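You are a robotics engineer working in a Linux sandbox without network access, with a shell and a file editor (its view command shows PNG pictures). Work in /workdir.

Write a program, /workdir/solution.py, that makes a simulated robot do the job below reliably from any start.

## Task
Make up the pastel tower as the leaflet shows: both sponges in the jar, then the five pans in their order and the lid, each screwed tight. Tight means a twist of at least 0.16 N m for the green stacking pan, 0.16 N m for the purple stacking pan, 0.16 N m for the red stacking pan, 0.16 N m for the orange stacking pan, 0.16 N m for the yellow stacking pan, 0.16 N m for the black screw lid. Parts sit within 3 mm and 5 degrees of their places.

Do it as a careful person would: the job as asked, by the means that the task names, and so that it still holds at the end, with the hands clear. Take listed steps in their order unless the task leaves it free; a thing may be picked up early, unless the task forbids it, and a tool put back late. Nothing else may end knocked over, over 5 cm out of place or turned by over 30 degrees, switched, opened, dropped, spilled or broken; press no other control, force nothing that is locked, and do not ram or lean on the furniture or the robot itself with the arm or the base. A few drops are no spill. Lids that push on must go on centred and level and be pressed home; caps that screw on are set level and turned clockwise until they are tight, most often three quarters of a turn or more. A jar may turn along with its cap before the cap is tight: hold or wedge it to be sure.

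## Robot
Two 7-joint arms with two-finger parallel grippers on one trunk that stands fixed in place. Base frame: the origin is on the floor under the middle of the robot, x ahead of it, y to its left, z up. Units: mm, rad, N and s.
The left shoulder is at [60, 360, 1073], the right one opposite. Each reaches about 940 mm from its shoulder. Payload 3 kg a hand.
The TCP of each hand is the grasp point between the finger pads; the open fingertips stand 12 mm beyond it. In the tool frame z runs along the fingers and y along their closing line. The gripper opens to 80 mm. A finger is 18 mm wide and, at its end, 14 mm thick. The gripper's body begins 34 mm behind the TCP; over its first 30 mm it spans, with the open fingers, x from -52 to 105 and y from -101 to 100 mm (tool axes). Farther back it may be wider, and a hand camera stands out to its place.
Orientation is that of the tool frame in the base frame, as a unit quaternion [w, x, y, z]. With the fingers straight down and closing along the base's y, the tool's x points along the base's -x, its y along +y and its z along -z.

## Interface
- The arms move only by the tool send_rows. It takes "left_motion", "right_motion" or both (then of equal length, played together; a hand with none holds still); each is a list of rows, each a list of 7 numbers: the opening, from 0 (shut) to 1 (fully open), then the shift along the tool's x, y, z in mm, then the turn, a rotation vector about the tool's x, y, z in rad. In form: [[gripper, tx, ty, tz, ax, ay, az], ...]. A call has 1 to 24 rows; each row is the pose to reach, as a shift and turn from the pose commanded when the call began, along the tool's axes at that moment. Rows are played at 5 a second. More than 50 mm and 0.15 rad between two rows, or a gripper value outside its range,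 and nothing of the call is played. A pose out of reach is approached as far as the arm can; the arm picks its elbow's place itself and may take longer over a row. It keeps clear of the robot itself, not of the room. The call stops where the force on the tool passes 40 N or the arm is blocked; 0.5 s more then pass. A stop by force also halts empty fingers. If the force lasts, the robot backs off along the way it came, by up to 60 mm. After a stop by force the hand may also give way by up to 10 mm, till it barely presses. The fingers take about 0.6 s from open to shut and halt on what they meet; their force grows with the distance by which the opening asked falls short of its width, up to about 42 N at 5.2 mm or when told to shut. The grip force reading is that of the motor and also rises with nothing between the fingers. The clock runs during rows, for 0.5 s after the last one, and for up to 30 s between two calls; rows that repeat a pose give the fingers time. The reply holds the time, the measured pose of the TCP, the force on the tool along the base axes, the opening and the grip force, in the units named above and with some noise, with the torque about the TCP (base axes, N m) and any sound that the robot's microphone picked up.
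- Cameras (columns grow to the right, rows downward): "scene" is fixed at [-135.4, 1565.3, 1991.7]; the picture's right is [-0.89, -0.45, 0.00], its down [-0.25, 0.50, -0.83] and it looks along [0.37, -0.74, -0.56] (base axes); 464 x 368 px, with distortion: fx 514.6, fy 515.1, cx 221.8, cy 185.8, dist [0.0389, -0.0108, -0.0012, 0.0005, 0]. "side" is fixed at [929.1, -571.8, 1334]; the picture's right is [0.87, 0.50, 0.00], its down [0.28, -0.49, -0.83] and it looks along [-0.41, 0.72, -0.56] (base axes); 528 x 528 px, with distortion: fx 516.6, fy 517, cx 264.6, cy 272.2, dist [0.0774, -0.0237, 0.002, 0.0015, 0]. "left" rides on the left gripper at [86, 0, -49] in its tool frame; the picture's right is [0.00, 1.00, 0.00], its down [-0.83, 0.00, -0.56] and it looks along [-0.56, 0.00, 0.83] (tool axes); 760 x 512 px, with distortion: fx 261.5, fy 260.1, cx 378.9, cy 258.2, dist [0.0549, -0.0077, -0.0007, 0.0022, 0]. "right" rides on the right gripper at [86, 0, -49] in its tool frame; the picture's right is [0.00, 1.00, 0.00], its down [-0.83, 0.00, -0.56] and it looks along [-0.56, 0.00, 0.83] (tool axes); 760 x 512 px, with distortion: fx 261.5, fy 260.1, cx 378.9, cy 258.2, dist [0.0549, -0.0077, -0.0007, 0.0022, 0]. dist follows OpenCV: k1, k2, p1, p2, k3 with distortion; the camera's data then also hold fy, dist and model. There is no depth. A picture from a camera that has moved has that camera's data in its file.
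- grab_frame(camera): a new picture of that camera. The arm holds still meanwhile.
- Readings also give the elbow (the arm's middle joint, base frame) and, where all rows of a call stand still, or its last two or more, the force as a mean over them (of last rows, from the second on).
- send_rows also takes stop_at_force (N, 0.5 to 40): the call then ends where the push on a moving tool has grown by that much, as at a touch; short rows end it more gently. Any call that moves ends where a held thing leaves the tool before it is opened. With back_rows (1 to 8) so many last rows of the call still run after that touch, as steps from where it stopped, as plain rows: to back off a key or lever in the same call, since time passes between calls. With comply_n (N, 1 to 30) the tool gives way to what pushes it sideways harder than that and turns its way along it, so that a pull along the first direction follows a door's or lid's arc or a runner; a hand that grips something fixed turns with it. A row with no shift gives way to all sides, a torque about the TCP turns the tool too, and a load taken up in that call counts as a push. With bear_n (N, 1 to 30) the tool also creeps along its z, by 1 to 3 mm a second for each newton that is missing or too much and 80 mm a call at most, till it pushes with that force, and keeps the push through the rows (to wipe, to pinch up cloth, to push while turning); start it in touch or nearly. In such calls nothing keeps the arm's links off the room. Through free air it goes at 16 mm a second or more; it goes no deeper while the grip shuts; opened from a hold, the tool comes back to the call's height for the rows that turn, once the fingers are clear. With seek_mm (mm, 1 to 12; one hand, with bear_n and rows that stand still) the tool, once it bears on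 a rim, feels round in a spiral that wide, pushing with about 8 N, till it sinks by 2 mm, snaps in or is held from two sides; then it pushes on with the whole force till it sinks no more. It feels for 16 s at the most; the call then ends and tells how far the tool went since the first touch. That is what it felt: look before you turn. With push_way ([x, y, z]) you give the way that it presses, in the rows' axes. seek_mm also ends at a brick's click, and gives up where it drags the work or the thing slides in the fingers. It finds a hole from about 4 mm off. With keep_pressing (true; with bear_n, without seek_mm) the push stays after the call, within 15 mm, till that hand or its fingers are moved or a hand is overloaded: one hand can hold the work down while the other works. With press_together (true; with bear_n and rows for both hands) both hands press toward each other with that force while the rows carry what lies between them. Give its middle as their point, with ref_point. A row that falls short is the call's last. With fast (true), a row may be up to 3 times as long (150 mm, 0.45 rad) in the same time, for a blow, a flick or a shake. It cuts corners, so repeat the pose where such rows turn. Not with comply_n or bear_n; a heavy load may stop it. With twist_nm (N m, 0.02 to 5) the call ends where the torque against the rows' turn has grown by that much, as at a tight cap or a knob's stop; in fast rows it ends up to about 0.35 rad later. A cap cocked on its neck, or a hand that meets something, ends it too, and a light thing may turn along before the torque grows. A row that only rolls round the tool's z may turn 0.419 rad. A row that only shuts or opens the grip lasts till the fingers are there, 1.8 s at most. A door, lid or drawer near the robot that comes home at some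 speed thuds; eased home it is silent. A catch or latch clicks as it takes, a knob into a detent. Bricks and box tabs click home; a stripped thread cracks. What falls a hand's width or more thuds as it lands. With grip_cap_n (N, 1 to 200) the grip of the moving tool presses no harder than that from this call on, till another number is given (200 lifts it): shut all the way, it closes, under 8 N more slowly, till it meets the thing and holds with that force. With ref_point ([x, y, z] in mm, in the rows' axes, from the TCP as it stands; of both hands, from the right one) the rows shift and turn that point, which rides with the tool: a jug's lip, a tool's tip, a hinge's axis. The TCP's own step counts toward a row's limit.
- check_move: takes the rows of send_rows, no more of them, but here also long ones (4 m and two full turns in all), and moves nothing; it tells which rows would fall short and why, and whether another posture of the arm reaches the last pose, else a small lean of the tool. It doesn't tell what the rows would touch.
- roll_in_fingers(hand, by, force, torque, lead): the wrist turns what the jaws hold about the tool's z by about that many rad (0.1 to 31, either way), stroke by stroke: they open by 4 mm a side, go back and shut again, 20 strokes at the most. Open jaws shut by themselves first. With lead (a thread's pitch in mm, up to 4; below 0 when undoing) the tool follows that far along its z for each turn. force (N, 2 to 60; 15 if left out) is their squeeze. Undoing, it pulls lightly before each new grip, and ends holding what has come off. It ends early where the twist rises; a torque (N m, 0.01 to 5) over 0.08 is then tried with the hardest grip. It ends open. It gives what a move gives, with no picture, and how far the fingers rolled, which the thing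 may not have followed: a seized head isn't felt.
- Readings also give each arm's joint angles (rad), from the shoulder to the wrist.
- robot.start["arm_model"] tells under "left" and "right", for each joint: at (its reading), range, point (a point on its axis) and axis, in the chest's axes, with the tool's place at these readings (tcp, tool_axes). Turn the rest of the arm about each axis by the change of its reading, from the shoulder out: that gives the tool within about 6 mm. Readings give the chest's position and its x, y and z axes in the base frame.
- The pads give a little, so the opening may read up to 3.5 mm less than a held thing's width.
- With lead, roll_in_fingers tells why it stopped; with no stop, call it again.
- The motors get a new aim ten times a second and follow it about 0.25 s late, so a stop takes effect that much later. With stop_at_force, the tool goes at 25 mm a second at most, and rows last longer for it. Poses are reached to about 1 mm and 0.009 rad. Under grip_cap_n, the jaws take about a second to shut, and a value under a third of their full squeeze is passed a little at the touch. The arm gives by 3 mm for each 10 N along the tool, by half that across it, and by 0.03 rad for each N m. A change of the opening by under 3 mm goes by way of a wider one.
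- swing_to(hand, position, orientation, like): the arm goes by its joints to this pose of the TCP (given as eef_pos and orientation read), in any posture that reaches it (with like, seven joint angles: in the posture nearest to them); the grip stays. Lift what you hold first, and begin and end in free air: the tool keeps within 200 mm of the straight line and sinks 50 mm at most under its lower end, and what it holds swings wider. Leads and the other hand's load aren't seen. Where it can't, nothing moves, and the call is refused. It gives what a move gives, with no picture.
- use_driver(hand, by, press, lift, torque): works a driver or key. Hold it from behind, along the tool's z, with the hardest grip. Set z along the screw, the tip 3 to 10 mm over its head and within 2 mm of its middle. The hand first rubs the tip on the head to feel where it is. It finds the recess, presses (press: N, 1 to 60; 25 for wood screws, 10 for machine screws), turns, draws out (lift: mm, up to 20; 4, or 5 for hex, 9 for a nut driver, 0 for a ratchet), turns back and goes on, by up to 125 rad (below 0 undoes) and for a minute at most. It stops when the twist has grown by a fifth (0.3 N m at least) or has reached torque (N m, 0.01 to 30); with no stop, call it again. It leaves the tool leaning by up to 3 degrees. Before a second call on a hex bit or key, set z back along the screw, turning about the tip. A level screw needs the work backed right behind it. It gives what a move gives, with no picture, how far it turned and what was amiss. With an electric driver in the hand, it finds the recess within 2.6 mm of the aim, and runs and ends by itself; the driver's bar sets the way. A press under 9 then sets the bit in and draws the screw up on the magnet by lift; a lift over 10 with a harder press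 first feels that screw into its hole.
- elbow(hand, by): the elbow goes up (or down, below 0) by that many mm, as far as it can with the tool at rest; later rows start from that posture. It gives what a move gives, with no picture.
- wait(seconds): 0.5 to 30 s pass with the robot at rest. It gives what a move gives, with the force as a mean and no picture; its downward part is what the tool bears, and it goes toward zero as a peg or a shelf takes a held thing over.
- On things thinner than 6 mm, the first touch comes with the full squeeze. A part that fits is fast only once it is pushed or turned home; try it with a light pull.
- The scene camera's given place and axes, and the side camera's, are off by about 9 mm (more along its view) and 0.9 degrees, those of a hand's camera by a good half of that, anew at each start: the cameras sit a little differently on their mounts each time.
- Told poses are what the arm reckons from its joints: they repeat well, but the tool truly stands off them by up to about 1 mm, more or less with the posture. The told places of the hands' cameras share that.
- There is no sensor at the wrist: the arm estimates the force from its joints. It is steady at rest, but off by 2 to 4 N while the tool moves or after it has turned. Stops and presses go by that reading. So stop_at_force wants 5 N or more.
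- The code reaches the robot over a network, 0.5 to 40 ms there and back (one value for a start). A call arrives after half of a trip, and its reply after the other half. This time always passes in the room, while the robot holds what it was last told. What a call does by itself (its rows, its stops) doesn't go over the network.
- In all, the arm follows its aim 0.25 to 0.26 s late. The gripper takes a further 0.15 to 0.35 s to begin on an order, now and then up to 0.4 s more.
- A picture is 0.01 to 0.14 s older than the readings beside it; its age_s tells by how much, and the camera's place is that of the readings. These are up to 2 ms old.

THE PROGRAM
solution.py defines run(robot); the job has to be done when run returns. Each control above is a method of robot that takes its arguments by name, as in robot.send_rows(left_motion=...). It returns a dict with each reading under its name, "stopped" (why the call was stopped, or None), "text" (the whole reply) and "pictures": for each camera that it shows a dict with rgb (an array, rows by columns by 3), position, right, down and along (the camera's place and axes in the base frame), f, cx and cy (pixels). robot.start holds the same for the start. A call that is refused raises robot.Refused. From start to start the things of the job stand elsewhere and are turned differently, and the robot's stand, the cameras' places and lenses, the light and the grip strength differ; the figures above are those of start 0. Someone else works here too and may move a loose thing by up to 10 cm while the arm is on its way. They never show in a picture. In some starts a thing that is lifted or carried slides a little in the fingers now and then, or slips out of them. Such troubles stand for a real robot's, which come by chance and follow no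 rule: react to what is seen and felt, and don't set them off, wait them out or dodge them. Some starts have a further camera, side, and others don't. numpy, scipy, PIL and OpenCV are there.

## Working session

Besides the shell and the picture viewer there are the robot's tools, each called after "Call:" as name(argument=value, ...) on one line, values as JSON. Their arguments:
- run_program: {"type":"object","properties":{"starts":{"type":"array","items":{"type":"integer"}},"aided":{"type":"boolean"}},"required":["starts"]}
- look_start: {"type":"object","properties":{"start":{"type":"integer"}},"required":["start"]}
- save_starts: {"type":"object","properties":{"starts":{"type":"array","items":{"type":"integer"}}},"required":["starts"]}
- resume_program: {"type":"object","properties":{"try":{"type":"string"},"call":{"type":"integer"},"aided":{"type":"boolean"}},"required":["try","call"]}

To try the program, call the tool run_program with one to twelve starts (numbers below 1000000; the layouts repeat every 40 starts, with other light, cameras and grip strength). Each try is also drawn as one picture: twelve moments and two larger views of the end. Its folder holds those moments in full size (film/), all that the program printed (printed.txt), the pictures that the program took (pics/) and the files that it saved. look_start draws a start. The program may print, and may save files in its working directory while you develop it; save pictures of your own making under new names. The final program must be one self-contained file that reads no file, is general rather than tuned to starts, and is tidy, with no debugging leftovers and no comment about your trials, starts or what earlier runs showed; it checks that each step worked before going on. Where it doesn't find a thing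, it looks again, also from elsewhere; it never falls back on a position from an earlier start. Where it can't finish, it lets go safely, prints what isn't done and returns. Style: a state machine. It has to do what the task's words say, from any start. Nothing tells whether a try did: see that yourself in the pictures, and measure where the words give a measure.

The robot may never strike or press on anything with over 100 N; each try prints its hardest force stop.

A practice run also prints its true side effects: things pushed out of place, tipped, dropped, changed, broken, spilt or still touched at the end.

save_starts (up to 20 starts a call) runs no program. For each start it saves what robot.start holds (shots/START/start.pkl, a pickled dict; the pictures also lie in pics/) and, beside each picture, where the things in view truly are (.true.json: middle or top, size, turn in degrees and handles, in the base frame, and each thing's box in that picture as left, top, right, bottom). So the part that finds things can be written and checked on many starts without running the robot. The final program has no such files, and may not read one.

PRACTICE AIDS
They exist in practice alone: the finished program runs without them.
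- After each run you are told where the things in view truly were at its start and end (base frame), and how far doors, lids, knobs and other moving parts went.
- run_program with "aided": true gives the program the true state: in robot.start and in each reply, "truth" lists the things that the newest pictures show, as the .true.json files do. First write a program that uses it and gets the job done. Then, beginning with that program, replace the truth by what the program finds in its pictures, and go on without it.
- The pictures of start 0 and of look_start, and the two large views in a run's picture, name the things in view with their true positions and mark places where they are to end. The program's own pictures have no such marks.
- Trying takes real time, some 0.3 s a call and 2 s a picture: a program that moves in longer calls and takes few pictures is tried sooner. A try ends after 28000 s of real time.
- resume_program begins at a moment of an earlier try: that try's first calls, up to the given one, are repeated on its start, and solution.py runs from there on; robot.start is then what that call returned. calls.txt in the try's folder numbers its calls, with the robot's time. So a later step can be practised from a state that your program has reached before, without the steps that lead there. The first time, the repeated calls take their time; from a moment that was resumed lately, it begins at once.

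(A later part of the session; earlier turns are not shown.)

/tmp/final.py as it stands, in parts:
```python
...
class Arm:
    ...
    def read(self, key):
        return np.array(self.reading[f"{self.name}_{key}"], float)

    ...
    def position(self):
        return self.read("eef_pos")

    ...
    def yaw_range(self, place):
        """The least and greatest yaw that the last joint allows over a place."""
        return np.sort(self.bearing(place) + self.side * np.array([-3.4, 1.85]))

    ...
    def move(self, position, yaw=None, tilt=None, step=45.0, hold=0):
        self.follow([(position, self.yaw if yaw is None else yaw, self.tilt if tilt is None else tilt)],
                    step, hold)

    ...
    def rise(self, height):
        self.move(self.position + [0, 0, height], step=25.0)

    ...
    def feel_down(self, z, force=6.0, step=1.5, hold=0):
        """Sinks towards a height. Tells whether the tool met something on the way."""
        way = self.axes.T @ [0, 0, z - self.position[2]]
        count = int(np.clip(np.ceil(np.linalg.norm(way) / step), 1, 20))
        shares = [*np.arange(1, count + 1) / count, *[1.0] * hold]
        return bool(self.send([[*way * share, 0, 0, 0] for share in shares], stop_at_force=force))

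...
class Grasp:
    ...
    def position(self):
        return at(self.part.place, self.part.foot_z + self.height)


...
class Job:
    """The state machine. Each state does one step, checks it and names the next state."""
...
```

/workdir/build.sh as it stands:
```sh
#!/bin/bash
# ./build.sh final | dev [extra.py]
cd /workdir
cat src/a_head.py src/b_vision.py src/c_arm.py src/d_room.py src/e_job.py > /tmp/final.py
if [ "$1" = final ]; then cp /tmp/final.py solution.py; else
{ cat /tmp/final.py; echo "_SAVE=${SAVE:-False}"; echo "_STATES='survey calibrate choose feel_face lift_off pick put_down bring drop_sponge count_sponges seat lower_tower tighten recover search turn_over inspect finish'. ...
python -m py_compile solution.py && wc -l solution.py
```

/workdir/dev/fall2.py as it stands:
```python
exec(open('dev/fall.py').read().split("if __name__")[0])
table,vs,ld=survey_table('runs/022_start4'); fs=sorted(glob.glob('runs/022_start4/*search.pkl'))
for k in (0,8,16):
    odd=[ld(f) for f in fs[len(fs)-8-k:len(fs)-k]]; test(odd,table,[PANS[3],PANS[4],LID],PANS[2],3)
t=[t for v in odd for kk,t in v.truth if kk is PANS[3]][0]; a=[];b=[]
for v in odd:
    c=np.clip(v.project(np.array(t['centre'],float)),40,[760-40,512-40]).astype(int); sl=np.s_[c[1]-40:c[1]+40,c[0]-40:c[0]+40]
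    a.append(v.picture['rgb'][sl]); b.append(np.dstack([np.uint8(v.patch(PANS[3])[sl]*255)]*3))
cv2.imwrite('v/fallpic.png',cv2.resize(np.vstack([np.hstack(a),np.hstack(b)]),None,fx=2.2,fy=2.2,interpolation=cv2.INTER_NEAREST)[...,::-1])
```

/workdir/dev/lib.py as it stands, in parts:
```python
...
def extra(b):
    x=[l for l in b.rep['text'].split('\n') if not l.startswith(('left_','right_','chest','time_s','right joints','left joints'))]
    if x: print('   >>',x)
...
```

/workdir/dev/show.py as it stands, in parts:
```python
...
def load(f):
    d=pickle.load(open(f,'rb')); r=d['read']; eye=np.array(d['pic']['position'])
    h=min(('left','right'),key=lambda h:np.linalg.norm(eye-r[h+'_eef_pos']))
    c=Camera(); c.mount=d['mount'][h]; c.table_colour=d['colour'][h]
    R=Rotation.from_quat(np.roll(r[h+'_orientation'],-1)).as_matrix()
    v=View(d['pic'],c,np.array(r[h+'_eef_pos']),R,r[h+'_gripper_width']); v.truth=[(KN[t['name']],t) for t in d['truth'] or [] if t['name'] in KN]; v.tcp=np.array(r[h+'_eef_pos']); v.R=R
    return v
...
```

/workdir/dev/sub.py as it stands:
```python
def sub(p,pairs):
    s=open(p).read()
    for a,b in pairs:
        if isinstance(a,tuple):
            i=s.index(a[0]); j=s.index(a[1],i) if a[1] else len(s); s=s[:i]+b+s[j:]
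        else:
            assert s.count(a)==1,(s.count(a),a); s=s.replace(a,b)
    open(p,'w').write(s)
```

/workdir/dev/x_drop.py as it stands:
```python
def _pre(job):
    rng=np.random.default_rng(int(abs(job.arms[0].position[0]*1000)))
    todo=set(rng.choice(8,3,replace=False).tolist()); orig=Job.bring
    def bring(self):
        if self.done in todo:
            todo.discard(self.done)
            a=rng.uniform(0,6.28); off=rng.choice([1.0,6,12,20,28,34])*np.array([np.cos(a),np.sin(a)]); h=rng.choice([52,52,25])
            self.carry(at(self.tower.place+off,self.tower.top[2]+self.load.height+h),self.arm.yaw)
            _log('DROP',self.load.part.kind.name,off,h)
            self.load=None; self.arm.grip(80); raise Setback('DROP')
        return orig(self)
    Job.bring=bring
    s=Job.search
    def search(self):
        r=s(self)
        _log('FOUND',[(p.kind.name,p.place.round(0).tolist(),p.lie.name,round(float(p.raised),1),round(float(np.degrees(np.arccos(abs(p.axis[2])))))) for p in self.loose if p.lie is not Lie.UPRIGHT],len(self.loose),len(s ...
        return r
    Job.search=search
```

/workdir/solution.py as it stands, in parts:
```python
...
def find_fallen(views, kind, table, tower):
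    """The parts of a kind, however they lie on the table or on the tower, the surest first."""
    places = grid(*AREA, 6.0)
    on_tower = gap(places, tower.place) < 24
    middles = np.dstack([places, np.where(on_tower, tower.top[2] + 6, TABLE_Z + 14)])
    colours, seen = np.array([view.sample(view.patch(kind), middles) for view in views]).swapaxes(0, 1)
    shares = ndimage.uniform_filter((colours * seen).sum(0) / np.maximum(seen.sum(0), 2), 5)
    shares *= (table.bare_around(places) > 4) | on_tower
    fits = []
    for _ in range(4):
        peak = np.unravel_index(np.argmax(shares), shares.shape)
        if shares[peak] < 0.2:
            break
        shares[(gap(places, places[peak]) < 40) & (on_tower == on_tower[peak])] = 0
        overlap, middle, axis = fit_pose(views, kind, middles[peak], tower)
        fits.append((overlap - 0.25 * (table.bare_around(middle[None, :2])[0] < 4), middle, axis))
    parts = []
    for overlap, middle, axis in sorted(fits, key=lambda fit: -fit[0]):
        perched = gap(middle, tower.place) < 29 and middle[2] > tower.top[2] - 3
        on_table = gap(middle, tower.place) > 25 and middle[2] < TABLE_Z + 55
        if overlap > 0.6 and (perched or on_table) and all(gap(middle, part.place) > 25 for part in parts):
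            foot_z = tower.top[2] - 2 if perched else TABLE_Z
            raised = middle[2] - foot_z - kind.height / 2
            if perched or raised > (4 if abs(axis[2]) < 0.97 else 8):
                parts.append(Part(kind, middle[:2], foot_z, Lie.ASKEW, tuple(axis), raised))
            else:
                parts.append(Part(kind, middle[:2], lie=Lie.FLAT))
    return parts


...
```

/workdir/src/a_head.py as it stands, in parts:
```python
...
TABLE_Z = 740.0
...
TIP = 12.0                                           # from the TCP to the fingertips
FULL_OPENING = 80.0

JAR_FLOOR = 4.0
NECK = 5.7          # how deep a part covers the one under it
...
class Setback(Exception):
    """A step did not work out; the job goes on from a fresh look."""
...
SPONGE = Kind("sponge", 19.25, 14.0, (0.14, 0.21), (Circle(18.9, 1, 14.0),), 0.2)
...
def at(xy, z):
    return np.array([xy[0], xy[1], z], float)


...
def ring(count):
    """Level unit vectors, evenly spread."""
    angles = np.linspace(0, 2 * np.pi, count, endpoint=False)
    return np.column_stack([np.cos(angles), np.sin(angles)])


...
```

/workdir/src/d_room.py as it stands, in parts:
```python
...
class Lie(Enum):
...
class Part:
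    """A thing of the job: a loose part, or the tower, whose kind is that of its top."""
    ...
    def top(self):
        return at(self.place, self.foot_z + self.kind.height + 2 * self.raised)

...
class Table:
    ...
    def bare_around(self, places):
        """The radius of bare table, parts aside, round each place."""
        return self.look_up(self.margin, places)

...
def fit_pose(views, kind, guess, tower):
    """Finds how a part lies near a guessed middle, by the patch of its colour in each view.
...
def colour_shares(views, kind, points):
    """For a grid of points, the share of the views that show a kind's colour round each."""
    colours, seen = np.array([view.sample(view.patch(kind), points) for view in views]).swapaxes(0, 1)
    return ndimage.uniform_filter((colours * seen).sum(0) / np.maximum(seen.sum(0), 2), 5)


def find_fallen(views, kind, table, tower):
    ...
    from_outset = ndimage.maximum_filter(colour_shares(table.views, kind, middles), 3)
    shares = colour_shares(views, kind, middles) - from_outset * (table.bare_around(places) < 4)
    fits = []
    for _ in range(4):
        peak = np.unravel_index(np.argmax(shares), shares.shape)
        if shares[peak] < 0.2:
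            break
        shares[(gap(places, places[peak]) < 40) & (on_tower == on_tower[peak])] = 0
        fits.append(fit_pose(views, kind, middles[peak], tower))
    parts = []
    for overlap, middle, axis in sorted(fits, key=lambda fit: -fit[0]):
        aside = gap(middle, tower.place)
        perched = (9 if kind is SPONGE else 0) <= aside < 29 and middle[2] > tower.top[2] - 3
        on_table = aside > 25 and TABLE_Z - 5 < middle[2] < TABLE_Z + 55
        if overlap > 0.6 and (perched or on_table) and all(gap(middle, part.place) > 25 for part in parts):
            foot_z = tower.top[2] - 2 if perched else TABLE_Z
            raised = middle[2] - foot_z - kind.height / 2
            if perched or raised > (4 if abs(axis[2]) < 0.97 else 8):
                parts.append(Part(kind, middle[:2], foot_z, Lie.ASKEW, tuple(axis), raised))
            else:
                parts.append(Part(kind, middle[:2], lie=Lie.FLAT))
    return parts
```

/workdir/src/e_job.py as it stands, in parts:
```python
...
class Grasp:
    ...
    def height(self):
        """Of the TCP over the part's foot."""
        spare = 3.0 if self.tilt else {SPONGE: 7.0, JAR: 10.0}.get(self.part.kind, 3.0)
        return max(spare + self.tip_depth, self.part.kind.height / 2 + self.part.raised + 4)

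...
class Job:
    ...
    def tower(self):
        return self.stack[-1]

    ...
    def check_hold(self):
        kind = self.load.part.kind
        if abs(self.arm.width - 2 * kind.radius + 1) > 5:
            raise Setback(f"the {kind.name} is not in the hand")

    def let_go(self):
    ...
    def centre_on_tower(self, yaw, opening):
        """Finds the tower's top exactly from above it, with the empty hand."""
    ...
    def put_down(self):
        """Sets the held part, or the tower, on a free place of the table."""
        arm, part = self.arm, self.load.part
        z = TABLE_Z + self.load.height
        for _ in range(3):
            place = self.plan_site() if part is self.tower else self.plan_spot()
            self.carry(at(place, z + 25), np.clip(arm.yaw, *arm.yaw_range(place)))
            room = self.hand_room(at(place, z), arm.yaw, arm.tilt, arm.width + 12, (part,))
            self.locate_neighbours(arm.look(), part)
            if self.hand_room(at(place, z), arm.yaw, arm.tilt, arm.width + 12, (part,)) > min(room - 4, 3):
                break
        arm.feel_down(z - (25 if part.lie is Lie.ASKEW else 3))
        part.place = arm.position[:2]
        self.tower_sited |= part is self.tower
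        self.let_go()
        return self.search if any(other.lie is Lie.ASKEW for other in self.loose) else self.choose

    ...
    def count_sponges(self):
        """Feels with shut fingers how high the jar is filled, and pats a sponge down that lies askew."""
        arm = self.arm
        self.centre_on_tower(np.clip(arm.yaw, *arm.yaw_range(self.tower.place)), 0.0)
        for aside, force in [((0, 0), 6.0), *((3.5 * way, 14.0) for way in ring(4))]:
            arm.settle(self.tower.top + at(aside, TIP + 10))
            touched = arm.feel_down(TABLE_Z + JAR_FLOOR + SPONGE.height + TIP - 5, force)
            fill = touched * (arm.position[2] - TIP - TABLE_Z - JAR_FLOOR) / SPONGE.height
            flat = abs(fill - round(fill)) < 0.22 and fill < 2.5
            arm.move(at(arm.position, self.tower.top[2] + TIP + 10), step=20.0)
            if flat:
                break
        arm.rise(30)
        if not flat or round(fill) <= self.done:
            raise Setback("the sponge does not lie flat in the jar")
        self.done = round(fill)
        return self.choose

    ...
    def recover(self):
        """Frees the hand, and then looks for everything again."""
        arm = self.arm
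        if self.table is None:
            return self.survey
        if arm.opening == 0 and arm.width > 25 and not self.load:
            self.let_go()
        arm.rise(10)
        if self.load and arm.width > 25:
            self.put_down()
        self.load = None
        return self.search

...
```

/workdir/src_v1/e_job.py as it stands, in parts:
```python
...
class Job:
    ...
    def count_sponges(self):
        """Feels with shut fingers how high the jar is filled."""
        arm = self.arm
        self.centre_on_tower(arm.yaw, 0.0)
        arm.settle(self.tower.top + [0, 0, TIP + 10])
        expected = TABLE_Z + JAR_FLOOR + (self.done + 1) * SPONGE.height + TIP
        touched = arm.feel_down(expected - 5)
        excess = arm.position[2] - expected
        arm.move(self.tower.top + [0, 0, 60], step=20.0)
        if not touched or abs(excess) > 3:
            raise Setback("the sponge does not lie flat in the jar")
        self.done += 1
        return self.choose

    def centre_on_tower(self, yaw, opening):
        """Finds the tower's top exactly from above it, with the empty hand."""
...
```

View /workdir/v/fallpic.png

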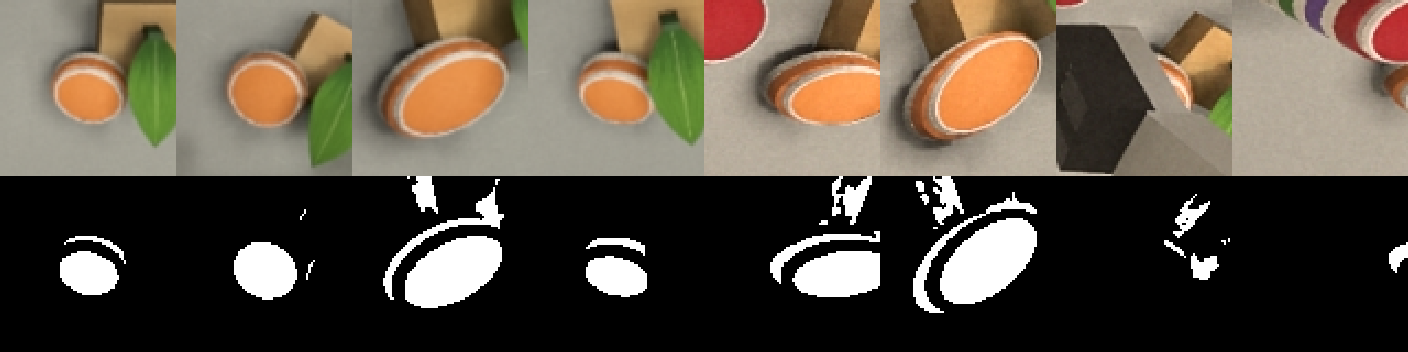

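```bash
cd /workdir; python - <<'E'
exec(open('dev/sub.py').read())
sub('src/d_room.py',[('''        fits.append(fit_pose(views, kind, middles[peak], tower))
''','''        overlap, middle, axis = fit_pose(views, kind, middles[peak], tower)
        spot = middle[None, None]
        if overlap > 0.6 and (table.bare_around(spot[..., :2]) > 4 or colour_shares(table.views, kind, spot) < 0.5):
            fits.append((overlap, middle, axis))
'''),
('''    for overlap, middle, axis in sorted(''','''    for _, middle, axis in sorted('''),
('''        if overlap > 0.6 and (perched or on_table)''','''        if (perched or on_table)''')])
sub('src/e_job.py',[
('''        spare = 3.0 if self.tilt else {''','''        spare = 3.0 if self.tilt or self.part.perched else {'''),
('''        kind = self.load.part.kind
        if abs(self.arm.width - 2 * kind.radius + 1) > 5:
            raise Setback(f"the {kind.name} is not in the hand")
''','''        part = self.load.part
        least = LEAST_HOLD if part.lie is Lie.ASKEW else 2 * part.kind.radius - 6
        if not least < self.arm.width < 2 * part.kind.radius + 4:
            raise Setback(f"the {part.kind.name} is not in the hand")
'''),
('''        z = TABLE_Z + self.load.height
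        for _ in range(3):
''','''        z = TABLE_Z + self.load.height
        above, below = (50, 25) if part.lie is Lie.ASKEW else (25, 3)
        for _ in range(3):
'''),
('at(place, z + 25)','at(place, z + above)'),
('arm.feel_down(z - (25 if part.lie is Lie.ASKEW else 3))','arm.feel_down(z - below)'),
('''        """Feels with shut fingers how high the jar is filled, and pats a sponge down that lies askew."""
        arm = self.arm
        self.centre_on_tower(np.clip(arm.yaw, *arm.yaw_range(self.tower.place)), 0.0)
''','''        """Feels with shut fingers how high the jar is filled.

        A sponge that stands out of the jar is taken out, from another side each time; one that lies
        askew in it is patted down.
        """
        arm = self.arm
        self.centre_on_tower(np.clip(arm.yaw, *arm.yaw_range(self.tower.place)), 0.0)
        arm.move(self.tower.top + [0, 0, TIP + 32])
        if arm.feel_down(self.tower.top[2] + TIP + 5, step=2.5, hold=1):
            arm.rise(30)
            axis = (*ring(5)[self.setbacks % 5], 0.01)
            self.loose.append(Part(SPONGE, self.tower.place, self.tower.top[2] - 2, Lie.ASKEW, axis))
            return self.choose
'''),
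('arm.width > 25 and not self.load','arm.width > LEAST_HOLD and not self.load'),
('if self.load and arm.width > 25:','if self.load and arm.width > LEAST_HOLD:'),
])
sub('src/a_head.py',[('''FULL_OPENING = 80.0
''','''FULL_OPENING = 80.0
LEAST_HOLD = 8.0                                     # fingers that shut farther hold nothing
''')])
E
python dev/fall2.py; python dev/fall.py | head -8; grep -m1 -B14 "sponge is not in the hand" runs/022_start20/log.txt | cut -c1-170
```

```text
  orange 1.0s [0.8] ASKEW ov0.80 err[-0.9 -0.2  3.6] tilt154/24
  yellow 0.8s [0.86, 0.74] FLAT ov0.86 err[-1.   0.1  3.1] tilt179/0
  lid    0.9s [0.82, 0.81, 0.25, 0.78] FLAT ov0.82 err[-0.4  0.4 -0. ] tilt176/0
  orange 1.0s [0.79] ASKEW ov0.79 err[-0.2 -0.2  3.7] tilt154/24
  yellow 0.7s [0.86, 0.74] FLAT ov0.86 err[-1.5  0.   3.4] tilt179/0
  lid    0.6s [0.82, 0.82, 0.2] FLAT ov0.82 err[-0.8  0.2 -0.5] tilt176/0
  orange 1.0s [0.79] ASKEW ov0.79 err[-0.3 -0.2  3.8] tilt154/24
  yellow 0.7s [0.86, 0.74] FLAT ov0.86 err[-1.2 -0.1  3.1] tilt179/0
  lid    0.6s [0.81, 0.8, 0.22] FLAT ov0.81 err[-0.5  0.2 -0.4] tilt5/0
odd 8
  sponge 1.4s [0.93, 0.94, 0.42, 0.38] FLAT ov0.94 err[ 0.6 -0.3  1. ] tilt4/0 ; FLAT ov0.93 err[0.  0.6 0.5] tilt5/0
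  green  1.4s [0.83, 0.75, 0.7, 0.86] FLAT ov0.86 err[ 1.  -2.6  0.3] tilt178/0
  purple 0.5s [0.86] FLAT ov0.86 err[0.2 0.  1.1] tilt178/180
  red pa 0.5s [0.88] FLAT ov0.88 err[-0.   0.5  0.6] tilt178/180
  orange 0.4s [0.78] FLAT ov0.78 err[ 0.4 -0.4  0.6] tilt178/180
  yellow 1.1s [0.86, 0.87, 0.8] ASKEW ov0.87 err[-1.4 -2.4  0.4] tilt132/50
  lid    0.9s [0.87, 0.87, 0.16, 0.23] FLAT ov0.87 err[ 1.   0.3 -1.1] tilt178/180
  86 look 
FOUND [('sponge', [778.0, -313.0], 'FLAT', 0.0, 0), ('sponge', [631.0, -121.0], 'ASKEW', -4.2, 22)] 8 8 TRUE [('sponge', [634.0, -122.0, 764.0], 106), ('sponge', [777.0, 
== calibrate done=0 rt=236 
== choose done=0 rt=236 
== pick done=0 rt=236 right sponge [ 631.4 -120.9] yaw114 tilt0.0 room5.9
  87 l t156.6 n0 [ 400.1  450.5 1029.9] y0 F[ 1.2  0.2 -1.2] Tz-0.1 w79.6 g0.0 q[-0.3 -0.6 -0.  -0.3]  
  88 r t159.3 n0 [ 630.7 -120.7  929.5] y114 F[-0.2 -2.1  4.5] Tz-0.13 w79.9 g0.0 q[ 0.3  0.4  0.1 -1.6]  
  89 r t160.8 n5 [ 632.6 -120.9  839.3] y115 F[ 0.8 -2.4  2.3] Tz-0.03 w79.9 g0.1 q[ 0.3  0.5  0.1 -1.6]  
  90 look jar [631.0, -119.0, 757.0] y-17 t0 | spo [634.0, -122.0, 764.0] y37 t106
  91 r t162.4 n5 [ 631.6 -121.2  797.7] y114 F[ 2.3 -1.4  1.4] Tz-0.09 w61.9 g0.0 q[ 0.3  0.6  0.1 -1.5]  
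  92 r t163.5 n3 [ 631.7 -121.2  797.8] y114 F[ 2.5 -0.7  0.7] Tz-0.08 w61.9 g0.0 q[ 0.3  0.6  0.1 -1.5]  
  93 r t164.6 n3 [ 631.2 -120.3  797.4] y114 F[ 3.3 -1.6  1.8] Tz0.04 w61.9 g0.0 q[ 0.3  0.6  0.1 -1.5]  
  94 r t166.0 n4 [ 631.2 -120.3  791.6] y114 F[-1.1  0.1  0.8] Tz0.07 w61.9 g0.0 q[ 0.3  0.6  0.1 -1.5]  
  95 r t170.9 n2 [ 630.3 -119.8  794.4] y115 F[-2.1 -0.6  0.9] Tz-0.21 w0.0 g11.2 q[ 0.3  0.6  0.1 -1.6]  
!! SETBACK the sponge is not in the hand
```

```bash
cd /workdir; python - <<'E'
exec(open('dev/sub.py').read())
sub('dev/x_drop.py',[('''orig=Job.bring
''','''orig=Job.bring
    r2=np.random.default_rng(int(abs(job.arms[1].position[0]*1000))); extra={int(r2.integers(2))} if not todo&{0,1} else set()
'''),
('''        if self.done in todo:
            todo.discard(self.done)
            a=rng.uniform(0,6.28); off=rng.choice([1.0,6,12,20,28,34])*np.array([np.cos(a),np.sin(a)]); h=rng.choice([52,52,25])
''','''        if self.done in todo|extra:
            if self.done in extra: a=r2.uniform(0,6.28); off=r2.uniform(4,9)*np.array([np.cos(a),np.sin(a)]); h=52
            else: a=rng.uniform(0,6.28); off=rng.choice([1.0,6,12,20,28,34])*np.array([np.cos(a),np.sin(a)]); h=rng.choice([52,52,25])
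            todo.discard(self.done); extra.discard(self.done)
''')])
E
SAVE=True ./build.sh dev dev/x_drop.py; df -h . | tail -1
```

```text
1468 solution.py
/dev/vda        252G  6.7G   75G   9% /
```

Call:
run_program(starts=[4,20,22,23,24,26,28,29,30,31], aided=true)

```text
start 4: the program ran to its end; ended at 1112 s after 642 calls; force stops 0; side effects: none; picture: runs/023_start4/film.png
truly, at the start (base frame, mm): sponge jar middle [704.0, 274.0, 757.0], turned -95.0 degrees; round tinting sponge middle [514.0, -189.0, 747.0], turned 86.0 degrees; round tinting sponge middle [498.0, 5.0, 747.0], turned -29.0 degrees; green stacking pan middle [737.0, -60.0, 750.0], turned -71.0 degrees; purple stacking pan middle [538.0, -86.0, 750.0], turned -66.0 degrees; red stacking pan middle [523.0, -272.0, 750.0], turned 136.0 degrees; orange stacking pan middle [607.0, 10.0, 750.0], turned 10.0 degrees; yellow stacking pan middle [656.0, 103.0, 750.0], turned 25.0 degrees; black screw lid middle [725.0, -164.0, 746.0], turned -6.0 degrees; leaflet middle [912.0, -100.0, 873.0], turned -89.0 degrees; small petal middle [492.0, 350.0, 772.0], turned 0.0 degrees; small petal middle [492.0, 400.0, 772.0], turned 0.0 degrees; crepe leaf middle [614.0, 365.0, 770.0], turned 0.0 degrees; small petal middle [492.0, 450.0, 772.0], turned 0.0 degrees; crepe leaf middle [614.0, 435.0, 770.0], turned 0.0 degrees; petal drying bar middle [588.0, 400.0, 750.0], turned -90.0 degrees
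truly, at the end (base frame, mm): sponge jar middle [543.0, 108.0, 757.0], turned -124.0 degrees; round tinting sponge middle [542.0, 107.0, 751.0], turned 55.0 degrees; round tinting sponge middle [543.0, 108.0, 765.0], turned -64.0 degrees; green stacking pan middle [543.0, 108.0, 778.0], turned 5.0 degrees; purple stacking pan middle [543.0, 108.0, 792.0], turned 35.0 degrees; red stacking pan middle [543.0, 108.0, 806.0], turned -120.0 degrees; orange stacking pan middle [543.0, 108.0, 820.0], turned -56.0 degrees; yellow stacking pan middle [543.0, 108.0, 834.0], turned 143.0 degrees; black screw lid middle [543.0, 108.0, 845.0], turned 24.0 degrees; small petal middle [492.0, 450.0, 772.0], turned 0.0 degrees; small petal middle [492.0, 500.0, 772.0], turned 0.0 degrees; small petal middle [492.0, 400.0, 772.0], turned 0.0 degrees; small petal middle [492.0, 550.0, 772.0], turned 0.0 degrees; small petal middle [492.0, 350.0, 772.0], turned 0.0 degrees; petal drying bar middle [478.0, 450.0, 750.0], turned -90.0 degrees; crepe leaf middle [614.0, 435.0, 770.0], turned 0.0 degrees
Setback in bring: DROP
Setback in pick: a move was refused: it found no way there; nothing moved
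Setback in bring: DROP
Setback in bring: DROP
The tower is made up.
calls 642 real 1505

start 20: the program ran to its end; ended at 1353 s after 830 calls; force stops 0; side effects: tower lid on the floor; picture: runs/023_start20/film.png
truly, at the start (base frame, mm): sponge jar middle [849.0, -322.0, 757.0], turned -17.0 degrees; round tinting sponge middle [801.0, -100.0, 747.0], turned 40.0 degrees; round tinting sponge middle [722.0, -271.0, 747.0], turned 36.0 degrees; green stacking pan middle [817.0, -224.0, 750.0], turned 59.0 degrees; purple stacking pan middle [672.0, 11.0, 750.0], turned 117.0 degrees; red stacking pan middle [776.0, 31.0, 750.0], turned -56.0 degrees; orange stacking pan middle [647.0, 108.0, 750.0], turned 67.0 degrees; yellow stacking pan middle [784.0, 163.0, 750.0], turned -41.0 degrees; black screw lid middle [626.0, -257.0, 746.0], turned 16.0 degrees; small petal middle [642.0, 300.0, 772.0], turned 0.0 degrees; small petal middle [642.0, 350.0, 772.0], turned 0.0 degrees; crepe leaf middle [764.0, 315.0, 770.0], turned 0.0 degrees; small petal middle [642.0, 400.0, 772.0], turned 0.0 degrees; petal drying bar middle [738.0, 350.0, 750.0], turned -90.0 degrees; crepe leaf middle [764.0, 385.0, 770.0], turned 0.0 degrees; petal drying bar middle [628.0, 400.0, 750.0], turned -90.0 degrees
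truly, at the end (base frame, mm): sponge jar middle [633.0, -126.0, 757.0], turned 21.0 degrees; round tinting sponge middle [633.0, -126.0, 751.0], turned 77.0 degrees; round tinting sponge middle [633.0, -126.0, 765.0], turned 101.0 degrees; green stacking pan middle [633.0, -126.0, 778.0], turned 104.0 degrees; purple stacking pan middle [633.0, -126.0, 792.0], turned -86.0 degrees; red stacking pan middle [633.0, -126.0, 806.0], turned -88.0 degrees; orange stacking pan middle [633.0, -126.0, 820.0], turned 105.0 degrees; yellow stacking pan middle [633.0, -126.0, 834.0], turned 169.0 degrees; black screw lid middle [319.0, -339.0, 6.0], turned -15.0 degrees; small petal middle [642.0, 450.0, 772.0], turned 0.0 degrees; small petal middle [642.0, 500.0, 772.0], turned 0.0 degrees; small petal middle [642.0, 400.0, 772.0], turned 0.0 degrees; small petal middle [642.0, 350.0, 772.0], turned 0.0 degrees; petal drying bar middle [628.0, 400.0, 750.0], turned -90.0 degrees; small petal middle [642.0, 300.0, 772.0], turned 0.0 degrees; crepe leaf middle [764.0, 385.0, 770.0], turned 0.0 degrees
Setback in bring: DROP
Setback in bring: DROP
Setback in bring: DROP
Setback in choose: the lid is not to be seen
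Setback in choose: the lid is not to be seen
Setback in choose: the lid is not to be seen
Setback in choose: the lid is not to be seen
Setback in choose: the lid is not to be seen
Setback in choose: the lid is not to be seen
Setback in choose: the lid is not to be seen
Setback in choose: the lid is not to be seen
Setback in choose: the lid is not to be seen
Setback in choose: the lid is not to be seen
Setback in choose: the lid is not to be seen
Setback in choose: the lid is not to be seen
Setback in choose: the lid is not to be seen
Not done: lid.
calls 830 real 1808

start 22: the program ran to its end; ended at 1172 s after 665 calls; force stops 1, the hardest at 42 N; side effects: none; picture: runs/023_start22/film.png
truly, at the start (base frame, mm): sponge jar middle [624.0, -263.0, 757.0], turned -110.0 degrees; round tinting sponge middle [565.0, 39.0, 747.0], turned 5.0 degrees; round tinting sponge middle [612.0, -69.0, 747.0], turned 13.0 degrees; green stacking pan middle [658.0, 17.0, 750.0], turned 26.0 degrees; purple stacking pan middle [728.0, -226.0, 750.0], turned -97.0 degrees; red stacking pan middle [735.0, -96.0, 750.0], turned 151.0 degrees; orange stacking pan middle [808.0, 168.0, 750.0], turned -15.0 degrees; yellow stacking pan middle [807.0, 72.0, 750.0], turned -178.0 degrees; black screw lid middle [838.0, -158.0, 746.0], turned -101.0 degrees; small petal middle [592.0, 350.0, 772.0], turned 0.0 degrees; small petal middle [592.0, 400.0, 772.0], turned 0.0 degrees
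truly, at the end (base frame, mm): sponge jar middle [589.0, -158.0, 757.0], turned 162.0 degrees; round tinting sponge middle [586.0, -158.0, 751.0], turned 118.0 degrees; round tinting sponge middle [587.0, -159.0, 765.0], turned -71.0 degrees; green stacking pan middle [589.0, -158.0, 778.0], turned 30.0 degrees; purple stacking pan middle [589.0, -158.0, 792.0], turned -10.0 degrees; red stacking pan middle [589.0, -158.0, 806.0], turned 2.0 degrees; orange stacking pan middle [589.0, -158.0, 820.0], turned -141.0 degrees; yellow stacking pan middle [589.0, -158.0, 834.0], turned -100.0 degrees; black screw lid middle [589.0, -158.0, 845.0], turned 151.0 degrees; small petal middle [592.0, 450.0, 772.0], turned 0.0 degrees; small petal middle [592.0, 500.0, 772.0], turned 0.0 degrees; small petal middle [592.0, 400.0, 772.0], turned 0.0 degrees; small petal middle [592.0, 550.0, 772.0], turned 0.0 degrees; small petal middle [592.0, 350.0, 772.0], turned 0.0 degrees; petal drying bar middle [578.0, 450.0, 750.0], turned -90.0 degrees; crepe leaf middle [714.0, 435.0, 770.0], turned 0.0 degrees
Setback in bring: DROP
Setback in bring: DROP
Setback in tighten: stopped in row 10 (right hand): the force on the tool passed its limit
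Setback in bring: DROP
Setback in turn_over: a move was refused: it found no way there; nothing moved
The tower is made up.
calls 665 real 1505

start 23: the program ran to its end; ended at 989 s after 567 calls; force stops 0; side effects: none; picture: runs/023_start23/film.png
truly, at the start (base frame, mm): sponge jar middle [667.0, -32.0, 757.0], turned -100.0 degrees; round tinting sponge middle [554.0, 188.0, 747.0], turned 12.0 degrees; round tinting sponge middle [555.0, -107.0, 747.0], turned 77.0 degrees; green stacking pan middle [697.0, -177.0, 750.0], turned 163.0 degrees; purple stacking pan middle [770.0, -37.0, 750.0], turned -1.0 degrees; red stacking pan middle [826.0, -216.0, 750.0], turned -81.0 degrees; orange stacking pan middle [559.0, 15.0, 750.0], turned 161.0 degrees; yellow stacking pan middle [548.0, -177.0, 750.0], turned 3.0 degrees; black screw lid middle [753.0, 82.0, 746.0], turned -76.0 degrees; small petal middle [542.0, 400.0, 772.0], turned 0.0 degrees; crepe leaf middle [664.0, 415.0, 770.0], turned 0.0 degrees; small petal middle [542.0, 450.0, 772.0], turned 0.0 degrees; crepe leaf middle [664.0, 485.0, 770.0], turned 0.0 degrees; petal drying bar middle [638.0, 450.0, 750.0], turned -90.0 degrees; small petal middle [542.0, 500.0, 772.0], turned 0.0 degrees; petal drying bar middle [528.0, 500.0, 750.0], turned -90.0 degrees
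truly, at the end (base frame, mm): sponge jar middle [624.0, 148.0, 757.0], turned -99.0 degrees; round tinting sponge middle [625.0, 148.0, 751.0], turned 14.0 degrees; round tinting sponge middle [624.0, 147.0, 765.0], turned 156.0 degrees; green stacking pan middle [624.0, 148.0, 778.0], turned 175.0 degrees; purple stacking pan middle [624.0, 148.0, 792.0], turned -142.0 degrees; red stacking pan middle [624.0, 148.0, 806.0], turned -100.0 degrees; orange stacking pan middle [624.0, 148.0, 820.0], turned -179.0 degrees; yellow stacking pan middle [624.0, 148.0, 834.0], turned -178.0 degrees; black screw lid middle [624.0, 148.0, 845.0], turned 70.0 degrees; small petal middle [542.0, 450.0, 772.0], turned 0.0 degrees; small petal middle [542.0, 400.0, 772.0], turned 0.0 degrees; petal drying bar middle [528.0, 500.0, 750.0], turned -90.0 degrees; crepe leaf middle [664.0, 485.0, 770.0], turned 0.0 degrees; crepe leaf middle [664.0, 415.0, 770.0], turned 0.0 degrees; petal drying bar middle [638.0, 450.0, 750.0], turned -90.0 degrees
Setback in bring: DROP
Setback in bring: DROP
Setback in bring: DROP
The tower is made up.
calls 567 real 1314

start 24: the program ran to its end; ended at 1328 s after 773 calls; force stops 0; side effects: none; picture: runs/023_start24/film.png
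truly, at the start (base frame, mm): sponge jar middle [519.0, -49.0, 757.0], turned 78.0 degrees; round tinting sponge middle [501.0, 40.0, 747.0], turned -59.0 degrees; round tinting sponge middle [408.0, -155.0, 747.0], turned -67.0 degrees; green stacking pan middle [628.0, 58.0, 750.0], turned -74.0 degrees; purple stacking pan middle [418.0, -72.0, 750.0], turned -142.0 degrees; red stacking pan middle [605.0, -140.0, 750.0], turned -61.0 degrees; orange stacking pan middle [626.0, 164.0, 750.0], turned -175.0 degrees; yellow stacking pan middle [627.0, -51.0, 750.0], turned 24.0 degrees; black screw lid middle [732.0, -221.0, 746.0], turned -50.0 degrees; leaflet middle [802.0, 54.0, 873.0], turned -97.0 degrees; crepe leaf middle [564.0, 415.0, 770.0], turned 0.0 degrees; small petal middle [442.0, 400.0, 772.0], turned 0.0 degrees; petal drying bar middle [538.0, 450.0, 750.0], turned -90.0 degrees; crepe leaf middle [564.0, 485.0, 770.0], turned 0.0 degrees; small petal middle [442.0, 450.0, 772.0], turned 0.0 degrees; petal drying bar middle [428.0, 500.0, 750.0], turned -90.0 degrees
truly, at the end (base frame, mm): sponge jar middle [516.0, -57.0, 757.0], turned 23.0 degrees; round tinting sponge middle [516.0, -57.0, 751.0], turned -147.0 degrees; round tinting sponge middle [518.0, -58.0, 765.0], turned -121.0 degrees; green stacking pan middle [516.0, -57.0, 778.0], turned -137.0 degrees; purple stacking pan middle [516.0, -57.0, 792.0], turned -26.0 degrees; red stacking pan middle [516.0, -57.0, 806.0], turned -120.0 degrees; orange stacking pan middle [516.0, -57.0, 820.0], turned 75.0 degrees; yellow stacking pan middle [516.0, -57.0, 834.0], turned 92.0 degrees; black screw lid middle [516.0, -57.0, 845.0], turned 23.0 degrees; small petal middle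 [442.0, 450.0, 772.0], turned 0.0 degrees; small petal middle [442.0, 400.0, 772.0], turned 0.0 degrees; petal drying bar middle [428.0, 500.0, 750.0], turned -90.0 degrees; crepe leaf middle [564.0, 415.0, 770.0], turned 0.0 degrees; crepe leaf middle [564.0, 485.0, 770.0], turned 0.0 degrees; petal drying bar middle [538.0, 450.0, 750.0], turned -90.0 degrees; large flower centre middle [548.0, 570.0, 751.0], turned -90.0 degrees
Setback in bring: DROP
Setback in bring: stopped in row 13 (left hand): the held thing left the tool; the command
Setback in bring: DROP
Setback in bring: DROP
Setback in bring: DROP
The tower is made up.
calls 773 real 1786

start 26: the program ran to its end; ended at 595 s after 343 calls; force stops 0; side effects: tower purple is still touched; picture: runs/023_start26/film.png
truly, at the start (base frame, mm): sponge jar middle [694.0, -88.0, 757.0], turned 100.0 degrees; round tinting sponge middle [490.0, -91.0, 747.0], turned -4.0 degrees; round tinting sponge middle [663.0, -185.0, 747.0], turned -5.0 degrees; green stacking pan middle [802.0, -123.0, 750.0], turned -116.0 degrees; purple stacking pan middle [628.0, 9.0, 750.0], turned -17.0 degrees; red stacking pan middle [565.0, -99.0, 750.0], turned 102.0 degrees; orange stacking pan middle [738.0, 129.0, 750.0], turned -154.0 degrees; yellow stacking pan middle [815.0, -17.0, 750.0], turned -174.0 degrees; black screw lid middle [533.0, -241.0, 746.0], turned -65.0 degrees; small petal middle [542.0, 300.0, 772.0], turned 0.0 degrees; crepe leaf middle [664.0, 315.0, 770.0], turned 0.0 degrees; small petal middle [542.0, 350.0, 772.0], turned 0.0 degrees; crepe leaf middle [664.0, 385.0, 770.0], turned 0.0 degrees; petal drying bar middle [638.0, 350.0, 750.0], turned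 -90.0 degrees; small petal middle [542.0, 400.0, 772.0], turned 0.0 degrees; petal drying bar middle [528.0, 400.0, 750.0], turned -90.0 degrees
truly, at the end (base frame, mm): sponge jar middle [570.0, 151.0, 757.0], turned -25.0 degrees; round tinting sponge middle [571.0, 149.0, 765.0], turned -131.0 degrees; round tinting sponge middle [570.0, 152.0, 751.0], turned -130.0 degrees; green stacking pan middle [570.0, 151.0, 778.0], turned 51.0 degrees; purple stacking pan middle [401.0, 451.0, 1012.0], turned -43.0 degrees; red stacking pan middle [565.0, -99.0, 750.0], turned 102.0 degrees; orange stacking pan middle [738.0, 129.0, 750.0], turned -154.0 degrees; yellow stacking pan middle [764.0, -230.0, 750.0], turned -174.0 degrees; black screw lid middle [533.0, -241.0, 746.0], turned -65.0 degrees; small petal middle [542.0, 450.0, 772.0], turned 0.0 degrees; small petal middle [542.0, 500.0, 772.0], turned 0.0 degrees; small petal middle [542.0, 400.0, 772.0], turned 0.0 degrees; small petal middle [542.0, 350.0, 772.0], turned 0.0 degrees; petal drying bar middle [528.0, 400.0, 750.0], turned -90.0 degrees; small petal middle [542.0, 300.0, 772.0], turned 0.0 degrees; crepe leaf middle [664.0, 385.0, 770.0], turned 0.0 degrees
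Setback in bring: stopped in row 9 (right hand): the held thing left the tool; the command
Setback in recover: the sponge is not in the hand
Setback in bring: DROP
Setback in bring: DROP
Setback in bring: the purple pan is not in the hand
Setback in recover: the purple pan is not in the hand
Setback in recover: the purple pan is not in the hand
Setback in recover: the purple pan is not in the hand
Setback in recover: the purple pan is not in the hand
Setback in recover: the purple pan is not in the hand
Setback in recover: the purple pan is not in the hand
Setback in recover: the purple pan is not in the hand
Setback in recover: the purple pan is not in the hand
Setback in recover: the purple pan is not in the hand
Setback in recover: the purple pan is not in the hand
Setback in recover: the purple pan is not in the hand
The hand could not be withdrawn: the purple pan is not in the hand
Not done: purple pan, red pan, orange pan, yellow pan, lid.
calls 343 real 840

start 28: the program ran to its end; ended at 1272 s after 786 calls; force stops 0; side effects: none; picture: runs/023_start28/film.png
truly, at the start (base frame, mm): sponge jar middle [494.0, -40.0, 757.0], turned 131.0 degrees; round tinting sponge middle [449.0, -138.0, 747.0], turned 163.0 degrees; round tinting sponge middle [584.0, -106.0, 747.0], turned 22.0 degrees; green stacking pan middle [496.0, -240.0, 750.0], turned -30.0 degrees; purple stacking pan middle [535.0, 259.0, 750.0], turned 75.0 degrees; red stacking pan middle [599.0, -202.0, 750.0], turned 159.0 degrees; orange stacking pan middle [416.0, 96.0, 750.0], turned 49.0 degrees; yellow stacking pan middle [609.0, 42.0, 750.0], turned 121.0 degrees; black screw lid middle [671.0, -97.0, 746.0], turned -90.0 degrees; crepe leaf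 middle [564.0, 415.0, 770.0], turned 0.0 degrees; small petal middle [442.0, 400.0, 772.0], turned 0.0 degrees; small petal middle [442.0, 450.0, 772.0], turned 0.0 degrees; crepe leaf middle [564.0, 485.0, 770.0], turned 0.0 degrees; petal drying bar middle [538.0, 450.0, 750.0], turned -90.0 degrees; small petal middle [442.0, 500.0, 772.0], turned 0.0 degrees; petal drying bar middle [428.0, 500.0, 750.0], turned -90.0 degrees
truly, at the end (base frame, mm): sponge jar middle [493.0, -50.0, 757.0], turned -137.0 degrees; round tinting sponge middle [492.0, -50.0, 751.0], turned -156.0 degrees; round tinting sponge middle [493.0, -50.0, 765.0], turned 113.0 degrees; green stacking pan middle [493.0, -50.0, 778.0], turned 62.0 degrees; purple stacking pan middle [493.0, -50.0, 792.0], turned -69.0 degrees; red stacking pan middle [493.0, -50.0, 806.0], turned -125.0 degrees; orange stacking pan middle [493.0, -50.0, 820.0], turned 1.0 degrees; yellow stacking pan middle [493.0, -50.0, 834.0], turned -51.0 degrees; black screw lid middle [493.0, -50.0, 848.0], turned -91.0 degrees; small petal middle [442.0, 450.0, 772.0], turned 0.0 degrees; small petal middle [442.0, 500.0, 772.0], turned 0.0 degrees; small petal middle [442.0, 400.0, 772.0], turned 0.0 degrees; small petal middle [442.0, 550.0, 772.0], turned 0.0 degrees; petal drying bar middle [428.0, 500.0, 750.0], turned -90.0 degrees; small petal middle [442.0, 600.0, 772.0], turned 0.0 degrees; crepe leaf middle [564.0, 485.0, 770.0], turned 0.0 degrees
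Setback in bring: DROP
Setback in lift_off: the sponge is not in the hand
Setback in bring: DROP
Setback in bring: DROP
Setback in bring: DROP
Setback in choose: the lid is not to be seen
Setback in choose: the lid is not to be seen
Setback in choose: the lid is not to be seen
Setback in choose: the lid is not to be seen
Setback in choose: the lid is not to be seen
Setback in choose: the lid is not to be seen
Setback in choose: the lid is not to be seen
Setback in choose: the lid is not to be seen
Setback in choose: the lid is not to be seen
Setback in choose: the lid is not to be seen
Setback in choose: the lid is not to be seen
Not done: lid.
calls 786 real 1651

start 29: the program ran to its end; ended at 911 s after 521 calls; force stops 0; side effects: none; picture: runs/023_start29/film.png
truly, at the start (base frame, mm): sponge jar middle [588.0, -218.0, 757.0], turned 73.0 degrees; round tinting sponge middle [514.0, 14.0, 747.0], turned -25.0 degrees; round tinting sponge middle [723.0, -269.0, 747.0], turned -3.0 degrees; green stacking pan middle [752.0, -355.0, 750.0], turned 80.0 degrees; purple stacking pan middle [492.0, 115.0, 750.0], turned -17.0 degrees; red stacking pan middle [607.0, -306.0, 750.0], turned 142.0 degrees; orange stacking pan middle [630.0, 45.0, 750.0], turned -41.0 degrees; yellow stacking pan middle [732.0, 19.0, 750.0], turned 24.0 degrees; black screw lid middle [617.0, -122.0, 746.0], turned 48.0 degrees; crepe leaf middle [614.0, 265.0, 770.0], turned 0.0 degrees; crepe leaf middle [614.0, 335.0, 770.0], turned 0.0 degrees; small petal middle [492.0, 250.0, 772.0], turned 0.0 degrees; petal drying bar middle [588.0, 300.0, 750.0], turned -90.0 degrees; small petal middle [492.0, 300.0, 772.0], turned 0.0 degrees; small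 petal middle [492.0, 350.0, 772.0], turned 0.0 degrees; small petal middle [492.0, 400.0, 772.0], turned 0.0 degrees
truly, at the end (base frame, mm): sponge jar middle [609.0, -150.0, 757.0], turned -87.0 degrees; round tinting sponge middle [609.0, -151.0, 765.0], turned 177.0 degrees; round tinting sponge middle [610.0, -150.0, 751.0], turned -162.0 degrees; green stacking pan middle [609.0, -150.0, 778.0], turned -74.0 degrees; purple stacking pan middle [609.0, -150.0, 792.0], turned -34.0 degrees; red stacking pan middle [609.0, -150.0, 806.0], turned -101.0 degrees; orange stacking pan middle [609.0, -150.0, 820.0], turned -158.0 degrees; yellow stacking pan middle [609.0, -150.0, 834.0], turned -53.0 degrees; black screw lid middle [609.0, -150.0, 845.0], turned 173.0 degrees; small petal middle [492.0, 450.0, 772.0], turned 0.0 degrees; small petal middle [492.0, 400.0, 772.0], turned 0.0 degrees; small petal middle [492.0, 350.0, 772.0], turned 0.0 degrees; small petal middle [492.0, 300.0, 772.0], turned 0.0 degrees; petal drying bar middle [478.0, 350.0, 750.0], turned -90.0 degrees; small petal middle [492.0, 250.0, 772.0], turned 0.0 degrees; crepe leaf middle [614.0, 335.0, 770.0], turned 0.0 degrees
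Setback in bring: DROP
Setback in bring: DROP
Setback in bring: DROP
The tower is made up.
calls 521 real 1279

start 30: the program ran to its end; ended at 1193 s after 724 calls; force stops 2, the hardest at 40 N; side effects: none; picture: runs/023_start30/film.png
truly, at the start (base frame, mm): sponge jar middle [534.0, -145.0, 757.0], turned -31.0 degrees; round tinting sponge middle [664.0, 84.0, 747.0], turned 16.0 degrees; round tinting sponge middle [441.0, -36.0, 747.0], turned -140.0 degrees; green stacking pan middle [640.0, -178.0, 750.0], turned -122.0 degrees; purple stacking pan middle [570.0, 118.0, 750.0], turned 32.0 degrees; red stacking pan middle [521.0, 0.0, 750.0], turned -163.0 degrees; orange stacking pan middle [678.0, 251.0, 750.0], turned 49.0 degrees; yellow stacking pan middle [544.0, 229.0, 750.0], turned -52.0 degrees; black screw lid middle [690.0, -59.0, 746.0], turned -115.0 degrees; small petal middle [492.0, 450.0, 772.0], turned 0.0 degrees; crepe leaf middle [614.0, 465.0, 770.0], turned 0.0 degrees; leaflet middle [893.0, 111.0, 873.0], turned -102.0 degrees; small petal middle [492.0, 500.0, 772.0], turned 0.0 degrees
truly, at the end (base frame, mm): sponge jar middle [576.0, -97.0, 757.0], turned -50.0 degrees; round tinting sponge middle [575.0, -97.0, 765.0], turned -3.0 degrees; round tinting sponge middle [577.0, -97.0, 751.0], turned -49.0 degrees; green stacking pan middle [576.0, -97.0, 778.0], turned -138.0 degrees; purple stacking pan middle [576.0, -97.0, 792.0], turned -177.0 degrees; red stacking pan middle [576.0, -97.0, 806.0], turned 162.0 degrees; orange stacking pan middle [576.0, -97.0, 820.0], turned -130.0 degrees; yellow stacking pan middle [576.0, -97.0, 834.0], turned -58.0 degrees; black screw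 lid middle [576.0, -97.0, 845.0], turned 72.0 degrees; small petal middle [492.0, 450.0, 772.0], turned 0.0 degrees; small petal middle [492.0, 500.0, 772.0], turned 0.0 degrees; small petal middle [492.0, 550.0, 772.0], turned 0.0 degrees; small petal middle [492.0, 600.0, 772.0], turned 0.0 degrees; petal drying bar middle [478.0, 550.0, 750.0], turned -90.0 degrees; crepe leaf middle [614.0, 465.0, 770.0], turned 0.0 degrees; small petal middle [492.0, 650.0, 772.0], turned 0.0 degrees
Setback in bring: DROP
The green pan does not sit true in the fingers; it is taken afresh.
Setback in bring: DROP
Setback in tighten: stopped in row 10 (right hand): the force on the tool passed its limit
Setback in bring: DROP
Setback in tighten: stopped in row 8 (right hand): the force on the tool passed its limit 
Setback in bring: DROP
Setback in pick: the fingers met something beside the lid
The tower is made up.
calls 724 real 1581

start 31: the program ran to its end; ended at 1308 s after 760 calls; force stops 0; side effects: none; picture: runs/023_start31/film.png
truly, at the start (base frame, mm): sponge jar middle [758.0, 38.0, 757.0], turned 4.0 degrees; round tinting sponge middle [713.0, 134.0, 747.0], turned 5.0 degrees; round tinting sponge middle [567.0, -219.0, 747.0], turned -24.0 degrees; green stacking pan middle [535.0, 60.0, 750.0], turned -34.0 degrees; purple stacking pan middle [506.0, -122.0, 750.0], turned 76.0 degrees; red stacking pan middle [649.0, 27.0, 750.0], turned 125.0 degrees; orange stacking pan middle [551.0, 266.0, 750.0], turned -118.0 degrees; yellow stacking pan middle [619.0, -80.0, 750.0], turned -173.0 degrees; black screw lid middle [684.0, -173.0, 746.0], turned 101.0 degrees; crepe leaf middle [614.0, 415.0, 770.0], turned 0.0 degrees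; small petal middle [492.0, 400.0, 772.0], turned 0.0 degrees; small petal middle [492.0, 450.0, 772.0], turned 0.0 degrees; petal drying bar middle [588.0, 450.0, 750.0], turned -90.0 degrees; crepe leaf middle [614.0, 485.0, 770.0], turned 0.0 degrees; small petal middle [492.0, 500.0, 772.0], turned 0.0 degrees
truly, at the end (base frame, mm): sponge jar middle [619.0, 151.0, 757.0], turned -37.0 degrees; round tinting sponge middle [619.0, 151.0, 765.0], turned -37.0 degrees; round tinting sponge middle [618.0, 151.0, 751.0], turned 138.0 degrees; green stacking pan middle [619.0, 151.0, 778.0], turned -76.0 degrees; purple stacking pan middle [619.0, 151.0, 792.0], turned -48.0 degrees; red stacking pan middle [619.0, 151.0, 806.0], turned 147.0 degrees; orange stacking pan middle [619.0, 151.0, 820.0], turned 93.0 degrees; yellow stacking pan middle [619.0, 151.0, 834.0], turned -103.0 degrees; black screw lid middle [619.0, 151.0, 845.0], turned 51.0 degrees; small petal middle [492.0, 450.0, 772.0], turned 0.0 degrees; small petal middle [492.0, 400.0, 772.0], turned 0.0 degrees; small petal middle [492.0, 500.0, 772.0], turned 0.0 degrees; small petal middle [492.0, 550.0, 772.0], turned 0.0 degrees; petal drying bar middle [478.0, 500.0, 750.0], turned -90.0 degrees; small petal middle [492.0, 600.0, 772.0], turned 0.0 degrees; crepe leaf middle [614.0, 415.0, 770.0], turned 0.0 degrees
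Setback in bring: DROP
Setback in bring: DROP
Setback in turn_over: a move was refused: it found no way there; nothing moved
Setback in bring: DROP
Setback in bring: DROP
The tower is made up.
calls 760 real 1641
```

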